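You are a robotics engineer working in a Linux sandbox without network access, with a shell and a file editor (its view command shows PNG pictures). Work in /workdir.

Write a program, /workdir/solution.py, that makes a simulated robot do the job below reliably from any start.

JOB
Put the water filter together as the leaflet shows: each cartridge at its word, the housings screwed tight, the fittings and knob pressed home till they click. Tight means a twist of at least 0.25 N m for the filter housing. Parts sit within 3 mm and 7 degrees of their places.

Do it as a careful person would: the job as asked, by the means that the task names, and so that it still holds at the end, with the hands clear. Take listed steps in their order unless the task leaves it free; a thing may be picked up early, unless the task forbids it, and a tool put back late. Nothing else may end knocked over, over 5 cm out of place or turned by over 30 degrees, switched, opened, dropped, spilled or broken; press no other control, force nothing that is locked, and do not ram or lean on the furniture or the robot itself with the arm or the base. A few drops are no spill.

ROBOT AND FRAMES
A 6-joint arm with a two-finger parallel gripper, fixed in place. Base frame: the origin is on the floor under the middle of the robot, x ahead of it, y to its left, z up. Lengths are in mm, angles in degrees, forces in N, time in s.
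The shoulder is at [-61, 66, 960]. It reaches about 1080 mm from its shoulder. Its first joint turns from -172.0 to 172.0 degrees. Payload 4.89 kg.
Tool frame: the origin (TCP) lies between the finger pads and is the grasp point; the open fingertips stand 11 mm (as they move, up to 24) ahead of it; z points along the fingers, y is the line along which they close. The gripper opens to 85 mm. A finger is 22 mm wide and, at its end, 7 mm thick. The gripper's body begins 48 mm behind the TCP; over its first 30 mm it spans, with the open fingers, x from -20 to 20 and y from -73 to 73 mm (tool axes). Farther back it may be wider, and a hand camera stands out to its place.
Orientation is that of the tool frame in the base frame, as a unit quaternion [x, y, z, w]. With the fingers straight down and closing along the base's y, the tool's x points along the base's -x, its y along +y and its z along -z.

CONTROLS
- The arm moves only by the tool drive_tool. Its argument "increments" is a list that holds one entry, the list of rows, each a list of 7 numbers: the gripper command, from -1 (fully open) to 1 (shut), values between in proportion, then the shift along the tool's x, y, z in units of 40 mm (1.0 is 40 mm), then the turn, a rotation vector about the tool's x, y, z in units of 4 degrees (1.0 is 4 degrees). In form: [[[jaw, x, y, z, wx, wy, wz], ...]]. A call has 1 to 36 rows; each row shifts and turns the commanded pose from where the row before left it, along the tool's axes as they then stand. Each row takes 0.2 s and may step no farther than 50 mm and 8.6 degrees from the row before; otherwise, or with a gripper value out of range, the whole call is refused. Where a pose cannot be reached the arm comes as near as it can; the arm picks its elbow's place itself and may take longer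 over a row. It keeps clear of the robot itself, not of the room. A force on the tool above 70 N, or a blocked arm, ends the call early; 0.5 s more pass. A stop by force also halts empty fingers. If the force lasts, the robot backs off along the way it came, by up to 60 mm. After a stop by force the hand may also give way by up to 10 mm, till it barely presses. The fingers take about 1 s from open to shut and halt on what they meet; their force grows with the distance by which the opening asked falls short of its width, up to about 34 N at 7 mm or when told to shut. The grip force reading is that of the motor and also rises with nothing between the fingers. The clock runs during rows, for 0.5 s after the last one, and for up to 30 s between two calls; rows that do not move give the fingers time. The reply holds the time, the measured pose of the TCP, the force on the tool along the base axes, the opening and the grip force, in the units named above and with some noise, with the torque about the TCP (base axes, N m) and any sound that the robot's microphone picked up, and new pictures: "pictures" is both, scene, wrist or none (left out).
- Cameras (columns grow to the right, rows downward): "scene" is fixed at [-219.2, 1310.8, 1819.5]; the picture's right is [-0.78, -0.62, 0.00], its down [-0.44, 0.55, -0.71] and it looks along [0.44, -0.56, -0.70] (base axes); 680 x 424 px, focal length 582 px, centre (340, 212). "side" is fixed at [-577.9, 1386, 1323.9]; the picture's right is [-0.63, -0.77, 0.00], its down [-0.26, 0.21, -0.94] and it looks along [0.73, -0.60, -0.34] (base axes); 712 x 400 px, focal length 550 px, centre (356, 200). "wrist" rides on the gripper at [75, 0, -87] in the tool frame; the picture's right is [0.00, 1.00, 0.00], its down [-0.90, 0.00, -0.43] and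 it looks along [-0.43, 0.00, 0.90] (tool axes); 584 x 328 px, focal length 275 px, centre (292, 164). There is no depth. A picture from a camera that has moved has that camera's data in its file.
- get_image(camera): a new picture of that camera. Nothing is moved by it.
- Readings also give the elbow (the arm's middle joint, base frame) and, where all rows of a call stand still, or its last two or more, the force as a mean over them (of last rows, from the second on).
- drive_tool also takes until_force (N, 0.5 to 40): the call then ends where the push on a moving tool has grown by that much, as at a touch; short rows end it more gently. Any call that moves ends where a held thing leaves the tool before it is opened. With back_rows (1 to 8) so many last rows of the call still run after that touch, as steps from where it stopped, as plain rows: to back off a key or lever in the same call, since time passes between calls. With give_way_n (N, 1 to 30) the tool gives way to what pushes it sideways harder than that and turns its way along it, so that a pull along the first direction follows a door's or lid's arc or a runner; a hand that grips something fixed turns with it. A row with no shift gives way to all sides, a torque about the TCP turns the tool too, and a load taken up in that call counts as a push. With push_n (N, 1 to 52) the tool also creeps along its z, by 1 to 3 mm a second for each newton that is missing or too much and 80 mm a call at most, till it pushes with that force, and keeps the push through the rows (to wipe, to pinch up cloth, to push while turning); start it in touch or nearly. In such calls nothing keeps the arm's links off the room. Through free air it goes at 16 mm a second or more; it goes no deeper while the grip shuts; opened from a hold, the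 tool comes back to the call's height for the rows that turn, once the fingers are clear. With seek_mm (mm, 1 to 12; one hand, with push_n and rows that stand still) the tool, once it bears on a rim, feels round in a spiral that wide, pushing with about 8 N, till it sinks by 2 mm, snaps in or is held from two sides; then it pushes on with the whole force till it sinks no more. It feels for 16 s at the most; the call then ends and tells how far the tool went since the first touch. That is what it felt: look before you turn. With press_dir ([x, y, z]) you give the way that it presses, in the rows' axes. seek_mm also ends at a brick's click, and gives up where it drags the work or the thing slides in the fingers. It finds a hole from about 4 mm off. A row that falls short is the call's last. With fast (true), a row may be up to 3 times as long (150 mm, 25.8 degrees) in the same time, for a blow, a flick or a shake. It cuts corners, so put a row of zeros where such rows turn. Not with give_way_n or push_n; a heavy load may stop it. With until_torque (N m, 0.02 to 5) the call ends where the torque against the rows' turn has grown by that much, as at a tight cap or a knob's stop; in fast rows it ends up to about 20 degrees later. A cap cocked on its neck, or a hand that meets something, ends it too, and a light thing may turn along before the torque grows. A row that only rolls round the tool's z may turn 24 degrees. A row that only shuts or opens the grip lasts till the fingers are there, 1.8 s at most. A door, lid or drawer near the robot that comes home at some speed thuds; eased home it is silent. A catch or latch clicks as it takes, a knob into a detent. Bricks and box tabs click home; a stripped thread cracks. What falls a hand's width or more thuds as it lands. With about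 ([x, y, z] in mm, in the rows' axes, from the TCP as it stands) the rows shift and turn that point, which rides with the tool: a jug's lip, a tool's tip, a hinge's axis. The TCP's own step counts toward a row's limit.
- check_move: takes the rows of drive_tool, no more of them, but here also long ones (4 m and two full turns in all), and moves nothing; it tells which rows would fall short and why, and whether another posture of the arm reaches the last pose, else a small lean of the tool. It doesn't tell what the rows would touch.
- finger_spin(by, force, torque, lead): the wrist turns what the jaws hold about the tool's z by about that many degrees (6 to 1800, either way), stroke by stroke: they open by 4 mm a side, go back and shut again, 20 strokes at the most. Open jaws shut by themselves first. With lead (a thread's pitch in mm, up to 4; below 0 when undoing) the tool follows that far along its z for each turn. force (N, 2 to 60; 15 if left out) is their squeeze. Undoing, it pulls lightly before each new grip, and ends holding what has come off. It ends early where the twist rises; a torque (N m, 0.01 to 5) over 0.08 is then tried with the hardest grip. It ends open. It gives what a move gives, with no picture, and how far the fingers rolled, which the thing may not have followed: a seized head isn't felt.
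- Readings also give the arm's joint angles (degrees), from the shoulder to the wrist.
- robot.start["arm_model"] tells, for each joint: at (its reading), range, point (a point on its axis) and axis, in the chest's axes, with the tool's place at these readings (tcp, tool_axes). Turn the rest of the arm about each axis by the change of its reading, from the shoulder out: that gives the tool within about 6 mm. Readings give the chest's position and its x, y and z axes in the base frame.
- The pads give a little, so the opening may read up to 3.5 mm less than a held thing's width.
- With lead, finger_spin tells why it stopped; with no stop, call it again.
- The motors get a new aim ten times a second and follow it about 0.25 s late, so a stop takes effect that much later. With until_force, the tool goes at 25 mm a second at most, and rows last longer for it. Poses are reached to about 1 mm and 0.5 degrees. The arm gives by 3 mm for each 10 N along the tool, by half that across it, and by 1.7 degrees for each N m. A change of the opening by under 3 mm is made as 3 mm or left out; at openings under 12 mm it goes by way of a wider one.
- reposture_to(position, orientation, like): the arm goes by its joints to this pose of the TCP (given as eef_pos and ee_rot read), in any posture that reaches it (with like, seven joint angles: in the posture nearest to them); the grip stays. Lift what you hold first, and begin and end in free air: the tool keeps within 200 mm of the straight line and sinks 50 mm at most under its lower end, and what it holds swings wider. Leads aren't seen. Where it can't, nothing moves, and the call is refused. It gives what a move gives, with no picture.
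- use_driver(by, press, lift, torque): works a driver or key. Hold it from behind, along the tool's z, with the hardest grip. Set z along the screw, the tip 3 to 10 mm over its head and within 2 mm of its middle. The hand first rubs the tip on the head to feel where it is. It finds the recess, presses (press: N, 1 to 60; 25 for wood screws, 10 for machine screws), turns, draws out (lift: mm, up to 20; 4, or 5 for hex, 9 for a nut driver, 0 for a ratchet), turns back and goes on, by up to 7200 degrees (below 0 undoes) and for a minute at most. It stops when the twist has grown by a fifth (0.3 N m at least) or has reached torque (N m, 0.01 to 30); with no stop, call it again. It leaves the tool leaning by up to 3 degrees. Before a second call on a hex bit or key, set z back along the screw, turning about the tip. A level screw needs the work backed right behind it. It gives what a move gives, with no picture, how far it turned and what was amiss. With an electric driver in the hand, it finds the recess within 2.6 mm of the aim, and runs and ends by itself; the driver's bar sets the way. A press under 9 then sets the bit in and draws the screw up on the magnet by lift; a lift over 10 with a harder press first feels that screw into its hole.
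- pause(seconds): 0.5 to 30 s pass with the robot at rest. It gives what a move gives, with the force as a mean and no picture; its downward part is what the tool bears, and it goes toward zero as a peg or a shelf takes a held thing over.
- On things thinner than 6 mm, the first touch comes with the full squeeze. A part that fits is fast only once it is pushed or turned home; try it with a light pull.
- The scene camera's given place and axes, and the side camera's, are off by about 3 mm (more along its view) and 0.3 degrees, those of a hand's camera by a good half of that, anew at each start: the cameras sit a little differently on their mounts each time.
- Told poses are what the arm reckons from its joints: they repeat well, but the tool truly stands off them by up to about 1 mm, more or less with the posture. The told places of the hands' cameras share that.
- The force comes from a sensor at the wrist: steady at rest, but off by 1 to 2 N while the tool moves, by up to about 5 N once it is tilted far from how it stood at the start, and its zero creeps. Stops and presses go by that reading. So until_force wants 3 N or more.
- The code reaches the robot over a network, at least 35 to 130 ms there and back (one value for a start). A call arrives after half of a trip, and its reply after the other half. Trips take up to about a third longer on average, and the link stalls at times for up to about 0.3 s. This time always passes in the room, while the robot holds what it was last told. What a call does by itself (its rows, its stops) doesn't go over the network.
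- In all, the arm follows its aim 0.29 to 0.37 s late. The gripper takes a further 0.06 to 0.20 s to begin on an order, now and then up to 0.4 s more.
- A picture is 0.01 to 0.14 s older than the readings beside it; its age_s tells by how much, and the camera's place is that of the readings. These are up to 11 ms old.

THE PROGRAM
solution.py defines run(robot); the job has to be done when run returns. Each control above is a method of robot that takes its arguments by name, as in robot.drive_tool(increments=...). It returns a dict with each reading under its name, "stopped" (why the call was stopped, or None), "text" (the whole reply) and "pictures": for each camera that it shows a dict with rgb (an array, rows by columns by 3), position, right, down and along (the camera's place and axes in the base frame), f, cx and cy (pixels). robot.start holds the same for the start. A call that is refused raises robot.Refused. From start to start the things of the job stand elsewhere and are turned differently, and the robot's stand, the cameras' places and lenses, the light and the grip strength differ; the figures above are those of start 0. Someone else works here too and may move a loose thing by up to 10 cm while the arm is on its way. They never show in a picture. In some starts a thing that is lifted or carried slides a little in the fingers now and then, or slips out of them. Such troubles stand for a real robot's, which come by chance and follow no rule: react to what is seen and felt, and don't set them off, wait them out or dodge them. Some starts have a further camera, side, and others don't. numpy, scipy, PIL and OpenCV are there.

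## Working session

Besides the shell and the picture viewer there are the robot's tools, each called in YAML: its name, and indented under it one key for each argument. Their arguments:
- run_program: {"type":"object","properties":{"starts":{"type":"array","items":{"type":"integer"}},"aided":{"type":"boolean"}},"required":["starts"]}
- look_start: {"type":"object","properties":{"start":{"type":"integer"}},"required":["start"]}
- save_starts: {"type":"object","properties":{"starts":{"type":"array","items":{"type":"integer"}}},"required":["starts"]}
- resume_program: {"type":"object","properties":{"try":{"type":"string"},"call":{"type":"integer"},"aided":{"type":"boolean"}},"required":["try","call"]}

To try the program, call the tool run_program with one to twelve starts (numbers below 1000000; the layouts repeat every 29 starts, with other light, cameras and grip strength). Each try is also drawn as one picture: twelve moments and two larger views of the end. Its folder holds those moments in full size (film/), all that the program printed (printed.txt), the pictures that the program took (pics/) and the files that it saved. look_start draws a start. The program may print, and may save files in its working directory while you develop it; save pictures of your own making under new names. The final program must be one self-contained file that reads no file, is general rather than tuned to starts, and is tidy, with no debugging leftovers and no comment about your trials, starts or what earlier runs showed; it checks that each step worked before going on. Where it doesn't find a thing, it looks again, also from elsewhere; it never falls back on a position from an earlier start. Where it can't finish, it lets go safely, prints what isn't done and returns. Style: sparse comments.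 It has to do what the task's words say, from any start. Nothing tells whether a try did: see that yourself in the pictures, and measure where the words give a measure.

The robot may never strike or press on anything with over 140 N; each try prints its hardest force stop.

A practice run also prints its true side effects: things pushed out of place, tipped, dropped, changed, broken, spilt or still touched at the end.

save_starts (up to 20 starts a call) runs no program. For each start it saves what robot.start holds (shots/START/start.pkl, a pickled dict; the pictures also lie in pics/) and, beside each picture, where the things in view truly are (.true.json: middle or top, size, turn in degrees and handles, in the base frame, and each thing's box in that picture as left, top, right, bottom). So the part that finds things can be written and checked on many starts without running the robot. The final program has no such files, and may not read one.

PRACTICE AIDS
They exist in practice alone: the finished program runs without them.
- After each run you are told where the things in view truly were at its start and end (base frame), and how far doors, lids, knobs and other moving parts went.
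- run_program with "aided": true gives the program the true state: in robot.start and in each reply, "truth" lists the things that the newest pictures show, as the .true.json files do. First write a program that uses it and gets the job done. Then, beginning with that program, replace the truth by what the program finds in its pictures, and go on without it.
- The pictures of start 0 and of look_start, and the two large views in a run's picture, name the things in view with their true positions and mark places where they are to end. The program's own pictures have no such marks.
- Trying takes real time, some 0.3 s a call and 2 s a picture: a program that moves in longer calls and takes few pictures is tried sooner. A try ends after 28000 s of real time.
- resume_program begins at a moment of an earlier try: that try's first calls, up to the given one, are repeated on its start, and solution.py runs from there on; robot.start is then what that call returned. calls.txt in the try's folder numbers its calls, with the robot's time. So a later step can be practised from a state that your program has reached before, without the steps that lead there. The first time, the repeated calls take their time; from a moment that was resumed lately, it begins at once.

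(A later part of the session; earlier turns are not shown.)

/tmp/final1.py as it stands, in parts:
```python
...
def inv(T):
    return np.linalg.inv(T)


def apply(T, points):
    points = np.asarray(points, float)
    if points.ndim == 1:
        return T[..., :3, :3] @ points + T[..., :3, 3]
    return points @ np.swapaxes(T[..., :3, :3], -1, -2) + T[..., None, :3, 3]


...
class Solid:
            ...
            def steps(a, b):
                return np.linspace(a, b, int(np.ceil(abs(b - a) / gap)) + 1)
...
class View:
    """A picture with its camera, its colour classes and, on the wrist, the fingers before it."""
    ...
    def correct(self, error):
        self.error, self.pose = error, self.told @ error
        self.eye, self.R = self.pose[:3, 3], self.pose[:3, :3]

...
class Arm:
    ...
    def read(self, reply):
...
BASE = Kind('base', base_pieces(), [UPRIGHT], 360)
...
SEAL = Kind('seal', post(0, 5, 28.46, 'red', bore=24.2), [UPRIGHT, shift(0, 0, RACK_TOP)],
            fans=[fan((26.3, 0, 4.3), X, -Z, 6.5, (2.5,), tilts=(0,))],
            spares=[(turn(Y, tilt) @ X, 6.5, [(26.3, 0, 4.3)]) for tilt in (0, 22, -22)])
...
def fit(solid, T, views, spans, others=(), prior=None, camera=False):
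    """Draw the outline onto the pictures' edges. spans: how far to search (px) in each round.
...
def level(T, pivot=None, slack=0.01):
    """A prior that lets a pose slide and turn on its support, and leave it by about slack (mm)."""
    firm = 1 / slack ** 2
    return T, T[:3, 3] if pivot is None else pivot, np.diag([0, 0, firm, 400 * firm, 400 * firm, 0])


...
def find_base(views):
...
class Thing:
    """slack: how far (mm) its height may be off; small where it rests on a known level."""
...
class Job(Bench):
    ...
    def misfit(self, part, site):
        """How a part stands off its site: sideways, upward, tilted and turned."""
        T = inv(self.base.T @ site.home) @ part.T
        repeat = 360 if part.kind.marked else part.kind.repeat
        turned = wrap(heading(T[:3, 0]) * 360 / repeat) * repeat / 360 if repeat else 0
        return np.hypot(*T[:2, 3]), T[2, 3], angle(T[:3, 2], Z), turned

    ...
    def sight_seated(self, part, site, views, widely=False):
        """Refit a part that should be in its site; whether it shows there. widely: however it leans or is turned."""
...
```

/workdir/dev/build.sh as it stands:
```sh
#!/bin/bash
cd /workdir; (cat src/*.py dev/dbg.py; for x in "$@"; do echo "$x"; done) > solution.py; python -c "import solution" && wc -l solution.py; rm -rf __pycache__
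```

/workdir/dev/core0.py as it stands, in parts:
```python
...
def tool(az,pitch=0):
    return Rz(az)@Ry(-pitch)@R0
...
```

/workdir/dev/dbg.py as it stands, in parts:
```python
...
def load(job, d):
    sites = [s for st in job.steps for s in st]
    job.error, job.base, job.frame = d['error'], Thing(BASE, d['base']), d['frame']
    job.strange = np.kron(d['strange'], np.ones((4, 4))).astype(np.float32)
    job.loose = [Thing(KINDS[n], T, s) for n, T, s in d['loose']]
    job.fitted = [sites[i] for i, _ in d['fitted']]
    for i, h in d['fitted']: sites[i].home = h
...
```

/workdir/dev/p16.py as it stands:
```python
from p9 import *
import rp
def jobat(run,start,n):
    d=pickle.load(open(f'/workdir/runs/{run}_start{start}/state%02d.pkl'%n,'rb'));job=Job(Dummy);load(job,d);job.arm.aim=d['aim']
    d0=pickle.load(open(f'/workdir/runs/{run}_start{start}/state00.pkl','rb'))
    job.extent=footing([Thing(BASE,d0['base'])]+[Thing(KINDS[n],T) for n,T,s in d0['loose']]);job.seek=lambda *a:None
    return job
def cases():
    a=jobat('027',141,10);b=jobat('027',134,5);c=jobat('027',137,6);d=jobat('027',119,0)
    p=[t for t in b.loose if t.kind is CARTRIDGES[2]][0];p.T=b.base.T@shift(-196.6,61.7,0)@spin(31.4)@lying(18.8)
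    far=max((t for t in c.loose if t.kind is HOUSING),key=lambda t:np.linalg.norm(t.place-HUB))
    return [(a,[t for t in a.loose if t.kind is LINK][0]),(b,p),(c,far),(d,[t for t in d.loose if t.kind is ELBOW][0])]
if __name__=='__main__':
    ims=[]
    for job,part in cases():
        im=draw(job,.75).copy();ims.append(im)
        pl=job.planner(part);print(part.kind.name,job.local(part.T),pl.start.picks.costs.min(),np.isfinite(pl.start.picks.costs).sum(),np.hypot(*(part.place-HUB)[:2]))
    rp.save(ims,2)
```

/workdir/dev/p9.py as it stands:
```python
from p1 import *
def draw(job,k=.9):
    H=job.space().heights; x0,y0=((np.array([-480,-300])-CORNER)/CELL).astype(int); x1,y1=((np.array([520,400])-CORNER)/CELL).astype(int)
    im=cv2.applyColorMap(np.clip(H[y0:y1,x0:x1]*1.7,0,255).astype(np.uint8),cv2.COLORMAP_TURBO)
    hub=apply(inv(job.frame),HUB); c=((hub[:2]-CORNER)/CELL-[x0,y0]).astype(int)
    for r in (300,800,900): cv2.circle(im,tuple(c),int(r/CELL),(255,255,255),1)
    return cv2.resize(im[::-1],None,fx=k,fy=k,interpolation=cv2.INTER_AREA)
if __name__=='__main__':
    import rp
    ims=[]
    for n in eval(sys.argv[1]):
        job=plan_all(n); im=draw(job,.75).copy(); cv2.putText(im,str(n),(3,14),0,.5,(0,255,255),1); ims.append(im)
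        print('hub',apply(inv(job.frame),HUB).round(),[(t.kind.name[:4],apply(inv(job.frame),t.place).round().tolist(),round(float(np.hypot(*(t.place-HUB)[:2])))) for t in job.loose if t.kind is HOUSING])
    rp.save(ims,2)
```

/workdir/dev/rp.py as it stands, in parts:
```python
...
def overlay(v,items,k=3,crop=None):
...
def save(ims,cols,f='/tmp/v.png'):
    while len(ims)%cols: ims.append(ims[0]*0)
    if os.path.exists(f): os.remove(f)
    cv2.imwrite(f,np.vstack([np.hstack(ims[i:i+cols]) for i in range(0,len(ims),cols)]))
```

```bash
cd /workdir; head -c 1500 runs/044_start2004/calls.txt; echo; grep -i -c "snap" runs/044_*/calls.txt; grep -i "thud\|left the\|crack\|pop" runs/044_*/calls.txt | cut -c1-220; ls runs/044_start2004/film; ls runs/044_start2004/pics | tail -4
```

```text
1 4.5 s drive_tool
2 7.1 s drive_tool
3 8.7 s drive_tool
4 10.4 s drive_tool
5 12.0 s drive_tool
6 13.9 s drive_tool
7 15.5 s drive_tool
8 18.0 s drive_tool
9 19.9 s drive_tool
10 22.4 s drive_tool
11 26.3 s drive_tool
12 31.6 s drive_tool
13 65.3 s drive_tool
14 66.8 s drive_tool
15 69.1 s drive_tool
16 70.6 s drive_tool
17 73.5 s drive_tool
18 75.2 s drive_tool
19 77.0 s drive_tool
20 78.3 s drive_tool
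21 80.5 s drive_tool
22 83.9 s drive_tool
23 85.5 s drive_tool
24 88.8 s drive_tool
25 91.7 s drive_tool
26 95.1 s drive_tool
27 96.7 s drive_tool
28 98.7 s drive_tool
29 100.2 s drive_tool
30 103.2 s drive_tool
31 105.0 s drive_tool
32 106.9 s drive_tool
33 108.0 s drive_tool
34 110.2 s drive_tool
35 113.2 s drive_tool
36 114.7 s drive_tool
37 116.7 s drive_tool
38 118.2 s drive_tool
39 121.2 s drive_tool
40 122.9 s drive_tool
41 124.6 s drive_tool
42 125.7 s drive_tool
43 127.8 s drive_tool
44 130.3 s drive_tool
45 132.0 s drive_tool
46 133.7 s drive_tool
47 136.0 s drive_tool
48 137.8 s drive_tool
49 139.6 s drive_tool
50 141.2 s drive_tool
51 143.6 s drive_tool
52 146.9 s drive_tool
53 148.6 s drive_tool
54 150.3 s drive_tool
55 152.8 s drive_tool
56 156.4 s drive_tool
57 158.1 s drive_tool
58 159.5 s drive_tool
59 161.8 s drive_tool
60 163.9 s drive_tool
61 165.6 s drive_tool
62 167.2 s drive_tool
63 169.5 s drive_tool
64 171.4 s drive_tool
65 173.0 s drive_tool
66 174.6 s drive_tool
67 177.0 s drive_tool
68 180.0 s drive_tool
69 182.4 s drive_tool
70 183.6 s drive_tool

runs/044_start2000/calls.txt:0
runs/044_start2001/calls.txt:0
runs/044_start2002/calls.txt:0
runs/044_start2003/calls.txt:0
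runs/044_start2004/calls.txt:0
runs/044_start2005/calls.txt:0
00_0s.png
01_65s.png
02_105s.png
03_153s.png
04_214s.png
05_296s.png
06_367s.png
07_512s.png
08_713s.png
09_887s.png
10_1040s.png
11_1189s.png
531_wrist.json
531_wrist.png
532_wrist.json
532_wrist.png
```

```bash
cd /workdir/dev; cat > fin.py <<'E'
import glob,json,sys,cv2,numpy as np
ims=[]
for d in sorted(sum((glob.glob(f'/workdir/runs/{r}_start*') for r in sys.argv[1:]),[])):
    fs=sorted(glob.glob(d+'/pics/*_wrist.json'),key=lambda f:int(f.split('/')[-1].split('_')[0]))
    z=np.array([json.load(open(f))['position'][2] for f in fs]); n=[int(f.split('/')[-1].split('_')[0]) for f in fs]
    runs=[];i=0
    while i<len(z):
        j=i
        while j<len(z) and z[j]>1040: j+=1
        if j-i>=2: runs.append((n[i],j-i))
        i=j+1
    print(d[-4:],len(fs),'high runs',runs,open(d+'/printed.txt').read().strip())
    im=cv2.imread(fs[-1][:-4]+'png'); cv2.putText(im,d[-4:],(5,25),0,.9,(0,255,255),2); ims.append(im)
while len(ims)%3: ims.append(ims[0]*0)
cv2.imwrite('/tmp/v.png',np.vstack([np.hstack(ims[i:i+3]) for i in range(0,len(ims),3)]))
E
python fin.py 044
```

```text
2000 155 high runs [(0, 13), (38, 2), (44, 10), (204, 2), (366, 2), (375, 2)] The water filter is assembled.
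2001 143 high runs [(0, 13), (254, 2), (350, 2), (358, 2)] The water filter is assembled.
2002 138 high runs [(0, 12), (185, 2), (344, 2), (353, 2)] The water filter is assembled.
2003 143 high runs [(0, 13), (352, 2), (360, 2)] The water filter is assembled.
2004 213 high runs [(0, 13), (511, 3), (522, 3), (531, 2)] The water filter is assembled.
2005 173 high runs [(0, 12), (79, 2), (85, 10), (173, 2), (391, 3), (402, 3), (411, 2)] The water filter is assembled.
```

View /tmp/v.png

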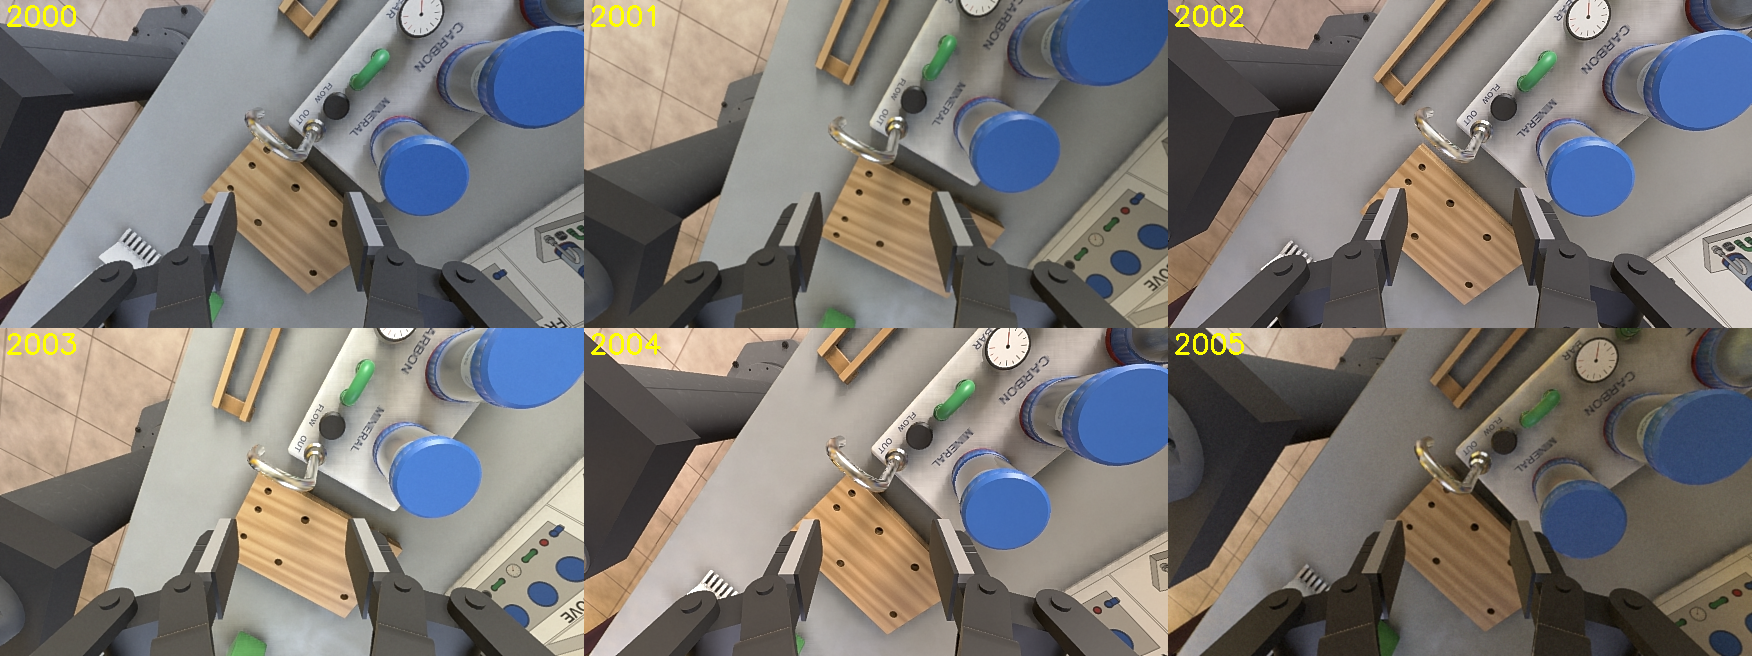

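run_program:
  starts: [2006,2007,2008,2009]

```text
start 2006: the program ran to its end; ended at 996 s after 360 calls; force stops 0; side effects: none; picture: runs/045_start2006/film.png
truly, at the start (base frame, mm): filter base middle [442.0, -525.0, 767.0], turned 179.0 degrees; housing seal middle [491.0, -374.0, 755.0], turned 176.0 degrees; silt cartridge middle [649.0, -652.0, 783.0], turned 141.0 degrees; housing seal middle [403.0, -368.0, 755.0], turned 176.0 degrees; carbon cartridge middle [626.0, -362.0, 783.0], turned 174.0 degrees; housing seal middle [315.0, -362.0, 755.0], turned 176.0 degrees; mineral cartridge middle [668.0, -544.0, 783.0], turned 29.0 degrees; link tube middle [76.0, -579.0, 763.0], turned 167.0 degrees; link tube middle [169.0, -704.0, 763.0], turned 110.0 degrees; filter housing middle [731.0, -385.0, 768.0], turned 137.0 degrees; filter housing middle [768.0, -548.0, 768.0], turned 123.0 degrees; filter housing middle [755.0, -695.0, 768.0], turned -120.0 degrees; inlet elbow middle [123.0, -548.0, 748.0], turned 5.0 degrees; drain stopper middle [236.0, -694.0, 748.0], turned -166.0 degrees; pressure gauge middle [360.0, -680.0, 758.0], turned -143.0 degrees; filter spout middle [91.0, -473.0, 755.0], turned 10.0 degrees
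truly, at the end (base frame, mm): filter base middle [440.0, -524.0, 767.0], turned 179.0 degrees; housing seal middle [525.0, -558.0, 771.0], turned 176.0 degrees; silt cartridge middle [525.0, -558.0, 811.0], turned 171.0 degrees; housing seal middle [439.0, -556.0, 771.0], turned -154.0 degrees; carbon cartridge middle [439.0, -556.0, 811.0], turned -171.0 degrees; housing seal middle [354.0, -553.0, 771.0], turned -156.0 degrees; mineral cartridge middle [353.0, -554.0, 811.0], turned 45.0 degrees; link tube middle [388.0, -481.0, 791.0], turned -2.0 degrees; link tube middle [494.0, -483.0, 791.0], turned 179.0 degrees; filter housing middle [354.0, -554.0, 823.0], turned 96.0 degrees; filter housing middle [440.0, -556.0, 823.0], turned 102.0 degrees; filter housing middle [526.0, -558.0, 823.0], turned 98.0 degrees; inlet elbow middle [580.0, -485.0, 787.0], turned 178.0 degrees; drain stopper middle [541.0, -484.0, 782.0], turned 86.0 degrees; pressure gauge middle [441.0, -482.0, 786.0], turned 178.0 degrees; filter spout middle [311.0, -460.0, 832.0], turned 178.0 degrees
The water filter is assembled.

start 2007: the program ran to its end; ended at 917 s after 339 calls; force stops 0; side effects: none; picture: runs/045_start2007/film.png
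truly, at the start (base frame, mm): filter base middle [484.0, -525.0, 767.0], turned 180.0 degrees; housing seal middle [652.0, -394.0, 755.0], turned -178.0 degrees; silt cartridge middle [678.0, -639.0, 783.0], turned 117.0 degrees; housing seal middle [564.0, -397.0, 755.0], turned -178.0 degrees; carbon cartridge middle [680.0, -486.0, 783.0], turned -103.0 degrees; housing seal middle [476.0, -400.0, 755.0], turned -178.0 degrees; mineral cartridge middle [688.0, -565.0, 783.0], turned -2.0 degrees; link tube middle [69.0, -636.0, 763.0], turned 121.0 degrees; link tube middle [107.0, -400.0, 763.0], turned -53.0 degrees; filter housing middle [767.0, -387.0, 768.0], turned 86.0 degrees; filter housing middle [781.0, -516.0, 768.0], turned 40.0 degrees; filter housing middle [781.0, -632.0, 768.0], turned -25.0 degrees; inlet elbow middle [197.0, -385.0, 748.0], turned -55.0 degrees; drain stopper middle [92.0, -528.0, 748.0], turned -128.0 degrees; pressure gauge middle [298.0, -551.0, 758.0], turned -136.0 degrees; filter spout middle [181.0, -660.0, 749.0], turned -36.0 degrees
truly, at the end (base frame, mm): filter base middle [482.0, -525.0, 767.0], turned 179.0 degrees; housing seal middle [395.0, -556.0, 771.0], turned -176.0 degrees; silt cartridge middle [568.0, -558.0, 811.0], turned 147.0 degrees; housing seal middle [568.0, -558.0, 771.0], turned -179.0 degrees; carbon cartridge middle [482.0, -557.0, 811.0], turned -88.0 degrees; housing seal middle [482.0, -557.0, 771.0], turned -145.0 degrees; mineral cartridge middle [396.0, -556.0, 811.0], turned 9.0 degrees; link tube middle [428.0, -483.0, 791.0], turned 179.0 degrees; link tube middle [537.0, -484.0, 791.0], turned -1.0 degrees; filter housing middle [396.0, -556.0, 823.0], turned 99.0 degrees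; filter housing middle [482.0, -557.0, 823.0], turned 68.0 degrees; filter housing middle [568.0, -558.0, 823.0], turned 83.0 degrees; inlet elbow middle [621.0, -485.0, 787.0], turned 178.0 degrees; drain stopper middle [582.0, -484.0, 782.0], turned 88.0 degrees; pressure gauge middle [482.0, -483.0, 786.0], turned 178.0 degrees; filter spout middle [353.0, -463.0, 832.0], turned 176.0 degrees
The water filter is assembled.

start 2008: the program ran to its end; ended at 839 s after 298 calls; force stops 0; side effects: none; picture: runs/045_start2008/film.png
truly, at the start (base frame, mm): filter base middle [413.0, 492.0, 767.0], turned -88.0 degrees; housing seal middle [265.0, 524.0, 755.0], turned -85.0 degrees; silt cartridge middle [558.0, 609.0, 783.0], turned -2.0 degrees; housing seal middle [272.0, 436.0, 755.0], turned -85.0 degrees; carbon cartridge middle [303.0, 685.0, 783.0], turned -105.0 degrees; housing seal middle [279.0, 349.0, 755.0], turned -85.0 degrees; mineral cartridge middle [432.0, 715.0, 783.0], turned -57.0 degrees; link tube middle [578.0, 290.0, 763.0], turned -147.0 degrees; link tube middle [473.0, 105.0, 763.0], turned 17.0 degrees; filter housing middle [319.0, 799.0, 768.0], turned -20.0 degrees; filter housing middle [432.0, 794.0, 789.0], turned -70.0 degrees; filter housing middle [549.0, 802.0, 789.0], turned -118.0 degrees; inlet elbow middle [279.0, 249.0, 748.0], turned 79.0 degrees; drain stopper middle [565.0, 534.0, 748.0], turned 58.0 degrees; pressure gauge middle [479.0, 298.0, 766.0], turned -90.0 degrees; filter spout middle [540.0, 428.0, 749.0], turned 37.0 degrees
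truly, at the end (base frame, mm): filter base middle [413.0, 492.0, 767.0], turned -88.0 degrees; housing seal middle [441.0, 580.0, 771.0], turned -88.0 degrees; silt cartridge middle [441.0, 580.0, 811.0], turned -17.0 degrees; housing seal middle [445.0, 494.0, 771.0], turned -118.0 degrees; carbon cartridge middle [446.0, 493.0, 811.0], turned -150.0 degrees; housing seal middle [449.0, 408.0, 771.0], turned -115.0 degrees; mineral cartridge middle [449.0, 407.0, 811.0], turned -102.0 degrees; link tube middle [369.0, 544.0, 791.0], turned -88.0 degrees; link tube middle [373.0, 437.0, 791.0], turned 92.0 degrees; filter housing middle [449.0, 408.0, 823.0], turned -153.0 degrees; filter housing middle [445.0, 494.0, 823.0], turned -120.0 degrees; filter housing middle [442.0, 579.0, 823.0], turned -139.0 degrees; inlet elbow middle [366.0, 629.0, 787.0], turned -88.0 degrees; drain stopper middle [367.0, 590.0, 782.0], turned 169.0 degrees; pressure gauge middle [371.0, 490.0, 786.0], turned -87.0 degrees; filter spout middle [358.0, 358.0, 832.0], turned -87.0 degrees
The water filter is assembled.

start 2009: the program ran to its end; ended at 895 s after 322 calls; force stops 0; side effects: none; picture: runs/045_start2009/film.png
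truly, at the start (base frame, mm): filter base middle [509.0, -579.0, 767.0], turned 180.0 degrees; housing seal middle [607.0, -431.0, 755.0], turned 174.0 degrees; silt cartridge middle [587.0, -725.0, 783.0], turned 23.0 degrees; housing seal middle [520.0, -422.0, 755.0], turned 174.0 degrees; carbon cartridge middle [732.0, -484.0, 783.0], turned 63.0 degrees; housing seal middle [432.0, -413.0, 755.0], turned 174.0 degrees; mineral cartridge middle [702.0, -596.0, 783.0], turned -162.0 degrees; link tube middle [114.0, -544.0, 763.0], turned 117.0 degrees; link tube middle [306.0, -721.0, 763.0], turned -127.0 degrees; filter housing middle [820.0, -436.0, 768.0], turned -111.0 degrees; filter housing middle [811.0, -563.0, 768.0], turned -87.0 degrees; filter housing middle [733.0, -703.0, 768.0], turned 53.0 degrees; inlet elbow middle [412.0, -700.0, 748.0], turned 41.0 degrees; drain stopper middle [136.0, -490.0, 748.0], turned -29.0 degrees; pressure gauge middle [127.0, -704.0, 758.0], turned 58.0 degrees; filter spout middle [329.0, -455.0, 749.0], turned -69.0 degrees
truly, at the end (base frame, mm): filter base middle [508.0, -579.0, 767.0], turned 179.0 degrees; housing seal middle [594.0, -611.0, 771.0], turned 159.0 degrees; silt cartridge middle [593.0, -612.0, 811.0], turned 38.0 degrees; housing seal middle [508.0, -610.0, 771.0], turned 143.0 degrees; carbon cartridge middle [507.0, -611.0, 811.0], turned 32.0 degrees; housing seal middle [422.0, -609.0, 771.0], turned 141.0 degrees; mineral cartridge middle [421.0, -610.0, 811.0], turned 152.0 degrees; link tube middle [454.0, -536.0, 791.0], turned 179.0 degrees; link tube middle [562.0, -537.0, 791.0], turned 179.0 degrees; filter housing middle [422.0, -610.0, 823.0], turned 97.0 degrees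; filter housing middle [594.0, -612.0, 823.0], turned 82.0 degrees; filter housing middle [508.0, -611.0, 823.0], turned 46.0 degrees; inlet elbow middle [647.0, -538.0, 787.0], turned -178.0 degrees; drain stopper middle [609.0, -538.0, 782.0], turned 83.0 degrees; pressure gauge middle [509.0, -537.0, 786.0], turned 179.0 degrees; filter spout middle [378.0, -516.0, 832.0], turned 180.0 degrees
The water filter is assembled.
```

```bash
cd /workdir/dev; cmp ../solution.py /tmp/final1.py && echo same; python fin.py 045
```

```text
same
2006 163 high runs [(0, 13), (402, 2), (410, 2)] The water filter is assembled.
2007 142 high runs [(0, 11), (375, 2), (383, 2)] The water filter is assembled.
2008 130 high runs [(0, 13), (334, 2), (342, 2)] The water filter is assembled.
2009 138 high runs [(0, 11), (361, 2), (370, 2)] The water filter is assembled.
```

View /tmp/v.png

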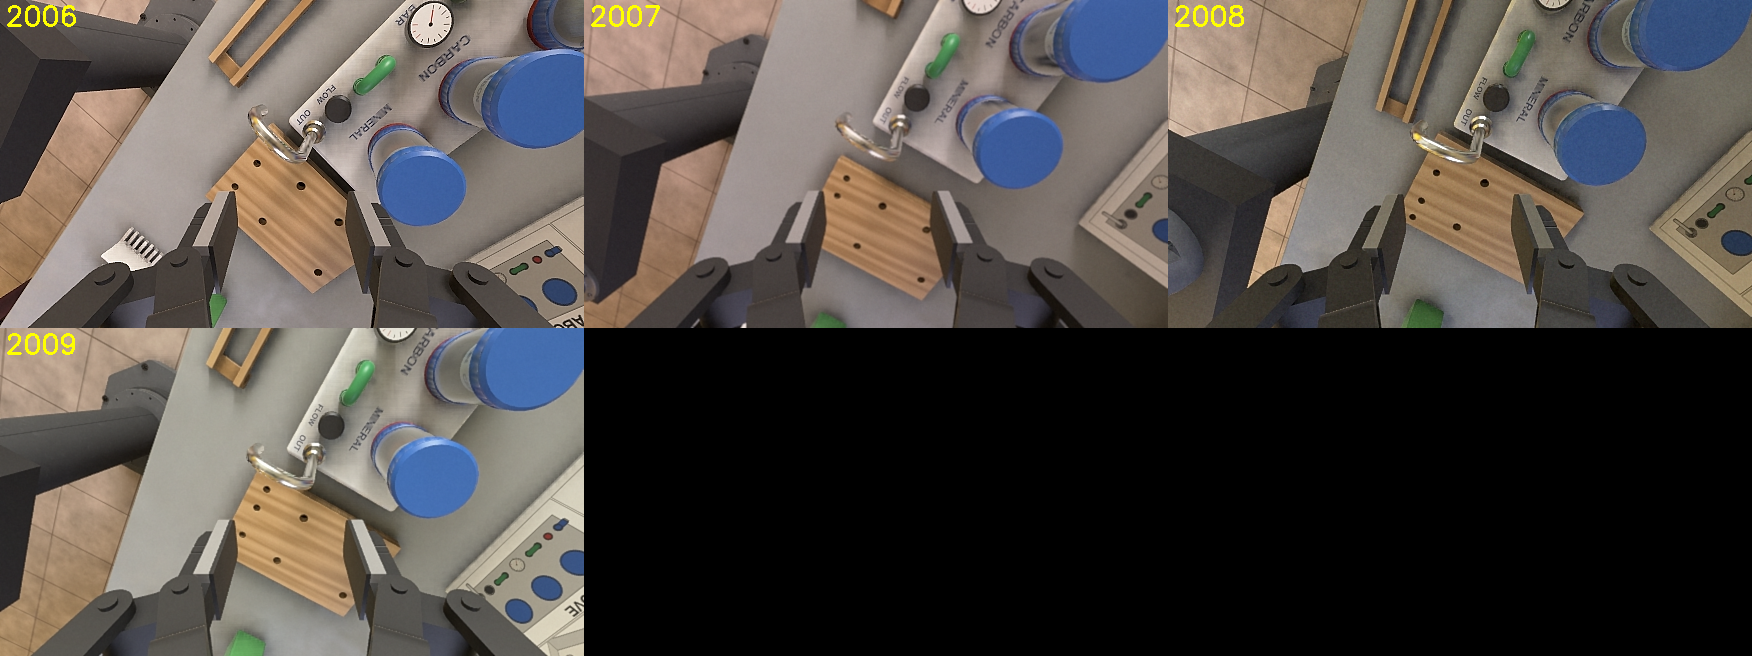

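```bash
cd /workdir/dev; cat > mon.py <<'E'
import glob,sys,cv2,numpy as np
d,a,b,step,cols,k,out=sys.argv[1],*map(int,sys.argv[2:6]),float(sys.argv[6]),sys.argv[7]
fs=sorted(glob.glob(f'/workdir/runs/{d}/pics/*_wrist.png'),key=lambda f:int(f.split('/')[-1].split('_')[0]))
ims=[]
for f in [f for f in fs if a<=int(f.split('/')[-1].split('_')[0])<=b][::step]:
    im=cv2.resize(cv2.imread(f),None,fx=k,fy=k,interpolation=cv2.INTER_AREA); cv2.putText(im,f.split('/')[-1][:3],(3,18),0,.6,(0,255,255),2); ims.append(im)
while len(ims)%cols: ims.append(ims[0]*0)
cv2.imwrite(out,np.vstack([np.hstack(ims[i:i+cols]) for i in range(0,len(ims),cols)]))
E
python mon.py 044_start2000 26 44 1 4 .65 /tmp/v1.png; python mon.py 044_start2005 66 85 1 4 .65 /tmp/v2.png; python mon.py 044_start2004 14 500 3 9 .34 /tmp/v3.png
```

```text
(no output)
```

View /tmp/v1.png

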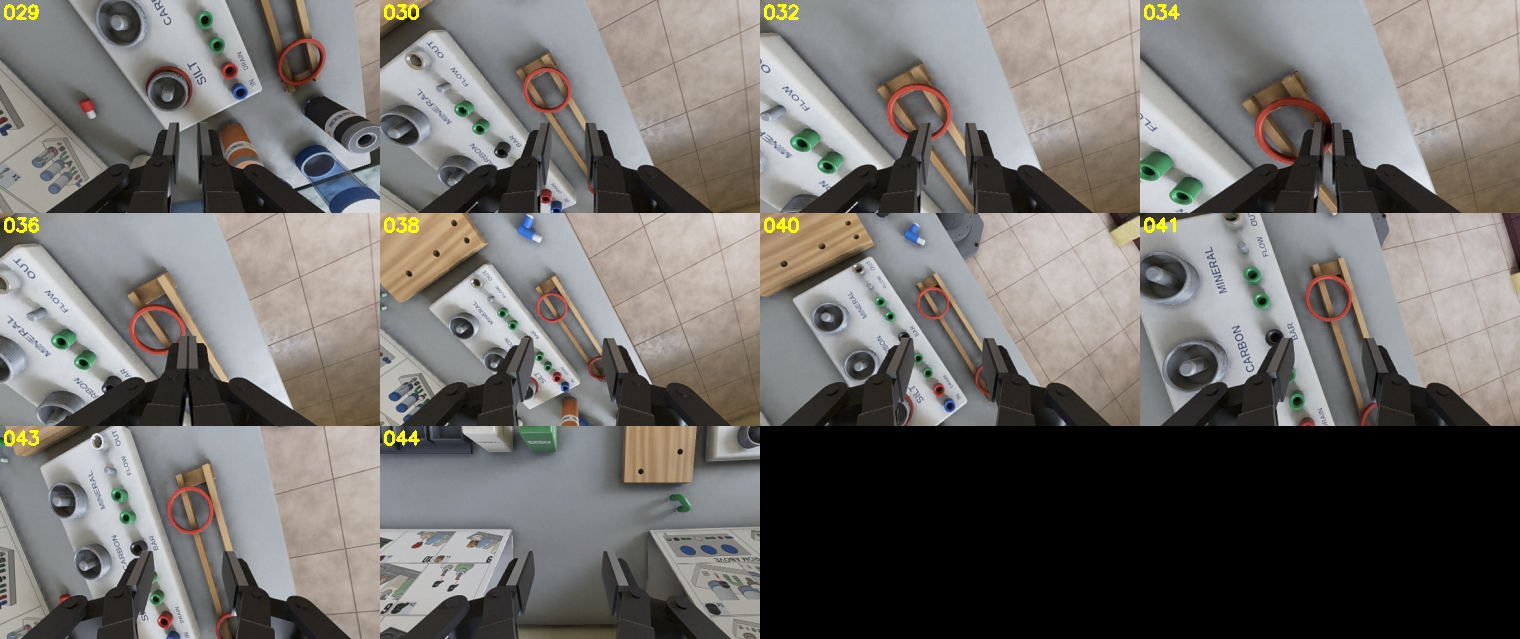

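View /tmp/v2.png

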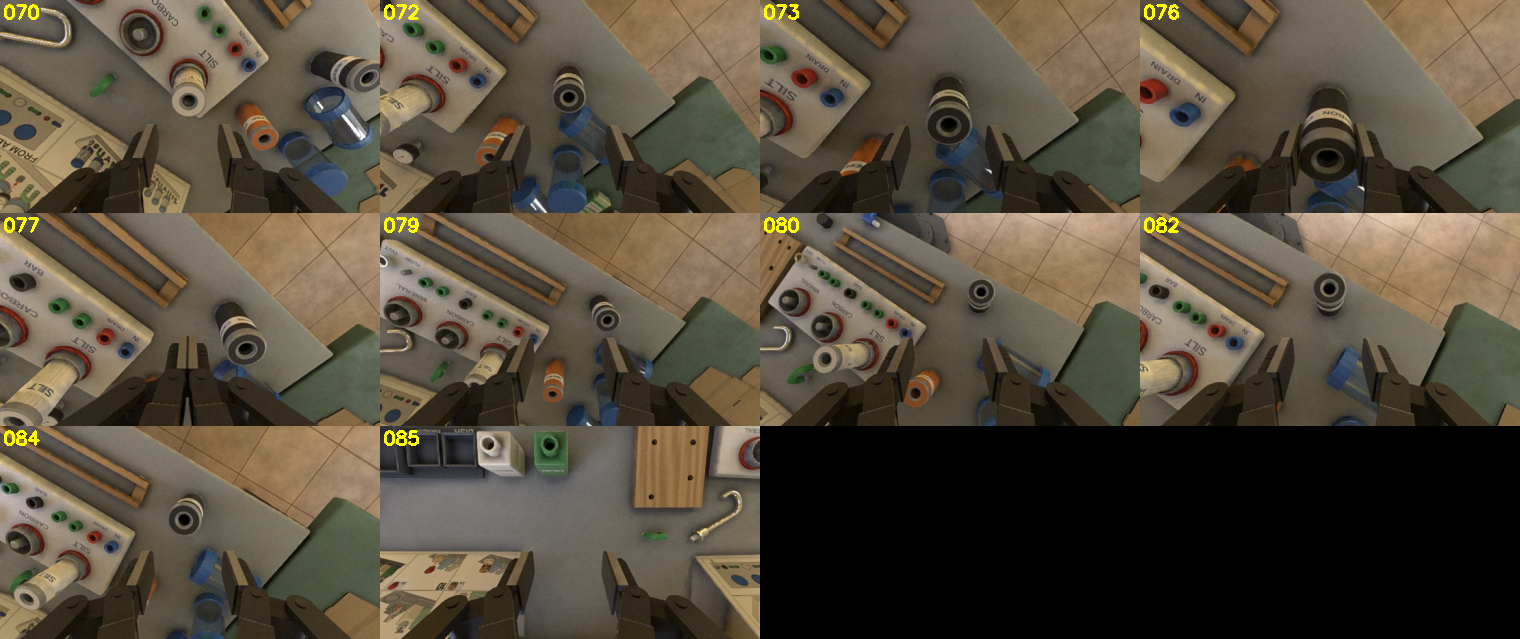

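View /tmp/v3.png

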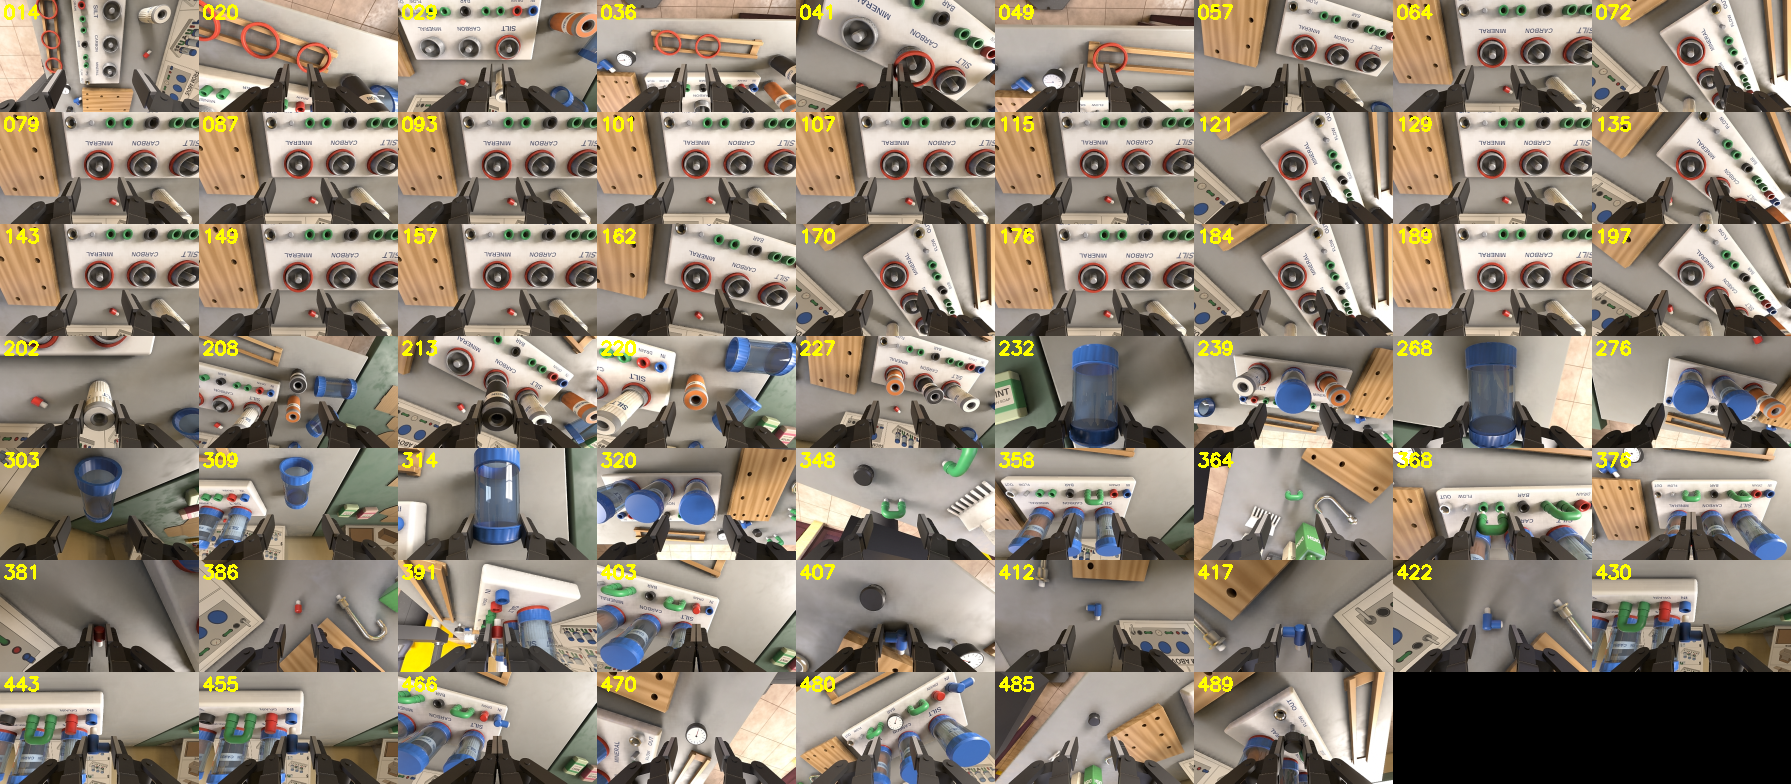

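```bash
cd /workdir/dev; export OMP_NUM_THREADS=1; cat > p49.py <<'E'
from p16 import *
import glob
d='/workdir/runs/044_start2004/pics/'
fs={int(f.split('/')[-1].split('_')[0]):f[:-4] for f in glob.glob(d+'*_wrist.png')}
print([k for k in sorted(fs) if k<205])
views=[View(pic(fs[k]),MOUNT,85) for k in sorted(fs)[:13]]
T=find_base(views); T=fit(BASE.solid,T,views[1:],(10,10,8,6,4),prior=level(T))
T=fit(BASE.solid,T,views[1:],(8,8,6,6,5,4,4,3,3,2,2,1.5,1.5),prior=level(T),camera=True); err=views[1].error
job=Job(Dummy); job.frame=T; job.base=Thing(BASE,T); job.error=err
site=job.steps[0][2]; job.fitted=job.steps[0][:2]
part=Thing(SEAL,T@site.home); job.loose=[part]; ims=[]
for k in sorted(fs):
    if 55<k<202:
        v=View(pic(fs[k]),MOUNT,56); v.correct(err)
        ok=job.sight_seated(part,site,[v]); print(k,ok,np.round(job.misfit(part,site),1),np.round(apply(inv(T),v.tool[:3,3])))
        if len(ims)<6 or k>190: ims.append(rp.overlay(v,[(SEAL.solid,part.T,(0,255,255))],3,(400,400)))
rp.save(ims,4)
E
./build.sh >/dev/null; python p49.py; cp /tmp/final1.py ../solution.py
```

```text
[0, 1, 2, 4, 5, 6, 7, 9, 10, 11, 13, 14, 16, 18, 20, 22, 24, 29, 30, 34, 36, 37, 40, 41, 46, 47, 49, 51, 52, 57, 59, 62, 64, 67, 69, 72, 74, 77, 79, 82, 83, 87, 88, 92, 93, 97, 98, 101, 103, 106, 107, 111, 112, 115, 117, 120, 121, 125, 126, 129, 131, 134, 135, 139, 140, 143, 144, 148, 149, 152, 153, 157, 158, 161, 162, 166, 167, 170, 171, 175, 176, 179, 180, 184, 185, 188, 189, 193, 194, 197, 198, 199, 202, 203]
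57 True [0.1 6.7 0.2 0. ] [113.  38. 154.]
59 True [0.3 7.5 0.3 0. ] [ 86.  33. 118.]
62 True [0.3 4.6 0.3 0. ] [ 87.  33. 126.]
64 True [0.2 6.1 0.2 0. ] [ 87.  33. 119.]
67 True [0.3 5.3 0.2 0. ] [ 87.  31. 125.]
69 True [0.2 8.4 0.3 0. ] [ 87.  32. 118.]
72 True [0.2 6.1 0.2 0. ] [ 86.  32. 127.]
74 True [0.3 4.6 0.2 0. ] [ 86.  31. 119.]
77 True [0.3 5.3 0.3 0. ] [ 87.  32. 123.]
79 True [0.3 5.2 0.3 0. ] [ 87.  32. 118.]
82 True [0.3 5.3 0.3 0. ] [ 87.  33. 124.]
83 True [0.3 5.4 0.3 0. ] [ 87.  33. 119.]
87 True [0.3 5.3 0.2 0. ] [ 88.  32. 124.]
88 True [0.2 4.2 0.3 0. ] [ 87.  32. 119.]
92 True [0.1 8.8 0.2 0. ] [ 86.  32. 122.]
93 True [0.3 5.3 0.3 0. ] [ 86.  32. 118.]
97 True [0.3 6.8 0.2 0. ] [ 87.  32. 124.]
98 True [0.3 6.1 0.2 0. ] [ 87.  33. 119.]
101 True [0.3 6.  0.2 0. ] [ 87.  32. 124.]
103 True [0.3 6.1 0.3 0. ] [ 87.  33. 119.]
106 True [0.3 6.1 0.2 0. ] [ 87.  32. 124.]
107 True [0.3 6.8 0.3 0. ] [ 87.  33. 118.]
111 True [0.3 6.1 0.2 0. ] [ 86.  32. 126.]
112 True [0.3 6.  0.2 0. ] [ 87.  32. 119.]
115 True [0.3 6.1 0.2 0. ] [ 87.  32. 125.]
117 True [0.3 6.1 0.3 0. ] [ 87.  33. 118.]
120 True [0.3 6.1 0.3 0. ] [ 87.  32. 125.]
121 True [0.2 6.1 0.2 0. ] [ 87.  32. 118.]
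125 True [0.2 4.6 0.2 0. ] [ 86.  31. 124.]
126 True [0.3 5.2 0.3 0. ] [ 86.  31. 119.]
129 True [0.3 6.  0.3 0. ] [ 87.  32. 124.]
131 True [0.3 5.3 0.3 0. ] [ 87.  32. 118.]
134 True [0.3 5.3 0.2 0. ] [ 86.  32. 124.]
135 True [0.2 5.  0.3 0. ] [ 86.  32. 118.]
139 True [0.2 5.7 0.3 0. ] [ 86.  32. 122.]
140 True [0.3 6.  0.3 0. ] [ 86.  32. 118.]
143 True [0.3 6.1 0.2 0. ] [ 87.  32. 125.]
144 True [0.3 6.8 0.3 0. ] [ 86.  32. 118.]
148 True [0.3 6.1 0.3 0. ] [ 87.  32. 126.]
149 True [0.3 6.  0.3 0. ] [ 87.  32. 118.]
152 True [0.3 6.1 0.3 0. ] [ 87.  32. 124.]
153 True [0.3 6.7 0.3 0. ] [ 87.  32. 118.]
157 True [0.3 6.9 0.2 0. ] [ 87.  33. 125.]
158 True [0.3 6.2 0.2 0. ] [ 87.  33. 119.]
161 True [0.3 6.1 0.2 0. ] [ 87.  32. 125.]
162 True [0.2 5.9 0.3 0. ] [ 87.  32. 119.]
166 True [0.2 8.1 0.3 0. ] [ 87.  32. 124.]
167 True [0.2 7.6 0.2 0. ] [ 86.  33. 118.]
170 True [0.2 7.7 0.2 0. ] [ 86.  31. 126.]
171 True [0.2 8.3 0.3 0. ] [ 86.  32. 118.]
175 True [0.1 9.1 0.3 0. ] [ 86.  32. 126.]
176 True [0.2 8.9 0.3 0. ] [ 85.  32. 118.]
179 True [0.2 9.  0.3 0. ] [ 86.  32. 128.]
180 True [0.2 8.3 0.2 0. ] [ 87.  32. 119.]
184 True [ 0.  10.2  0.4  0. ] [ 86.  31. 126.]
185 True [ 0.2 10.6  0.4  0. ] [ 86.  32. 118.]
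188 True [ 0.1 10.   0.3  0. ] [ 87.  32. 129.]
189 True [0.1 9.6 0.3 0. ] [ 86.  32. 118.]
193 True [0.1 9.1 0.2 0. ] [ 88.  32. 129.]
194 True [ 0.1 10.6  0.5  0. ] [ 87.  32. 119.]
197 True [0.1 1.7 0.1 0. ] [ 86.  33. 129.]
198 True [ 0.1 -0.3  0.1  0. ] [-75. 133. 180.]
199 True [ 0.1 -1.   0.   0. ] [-75. 133. 120.]
```

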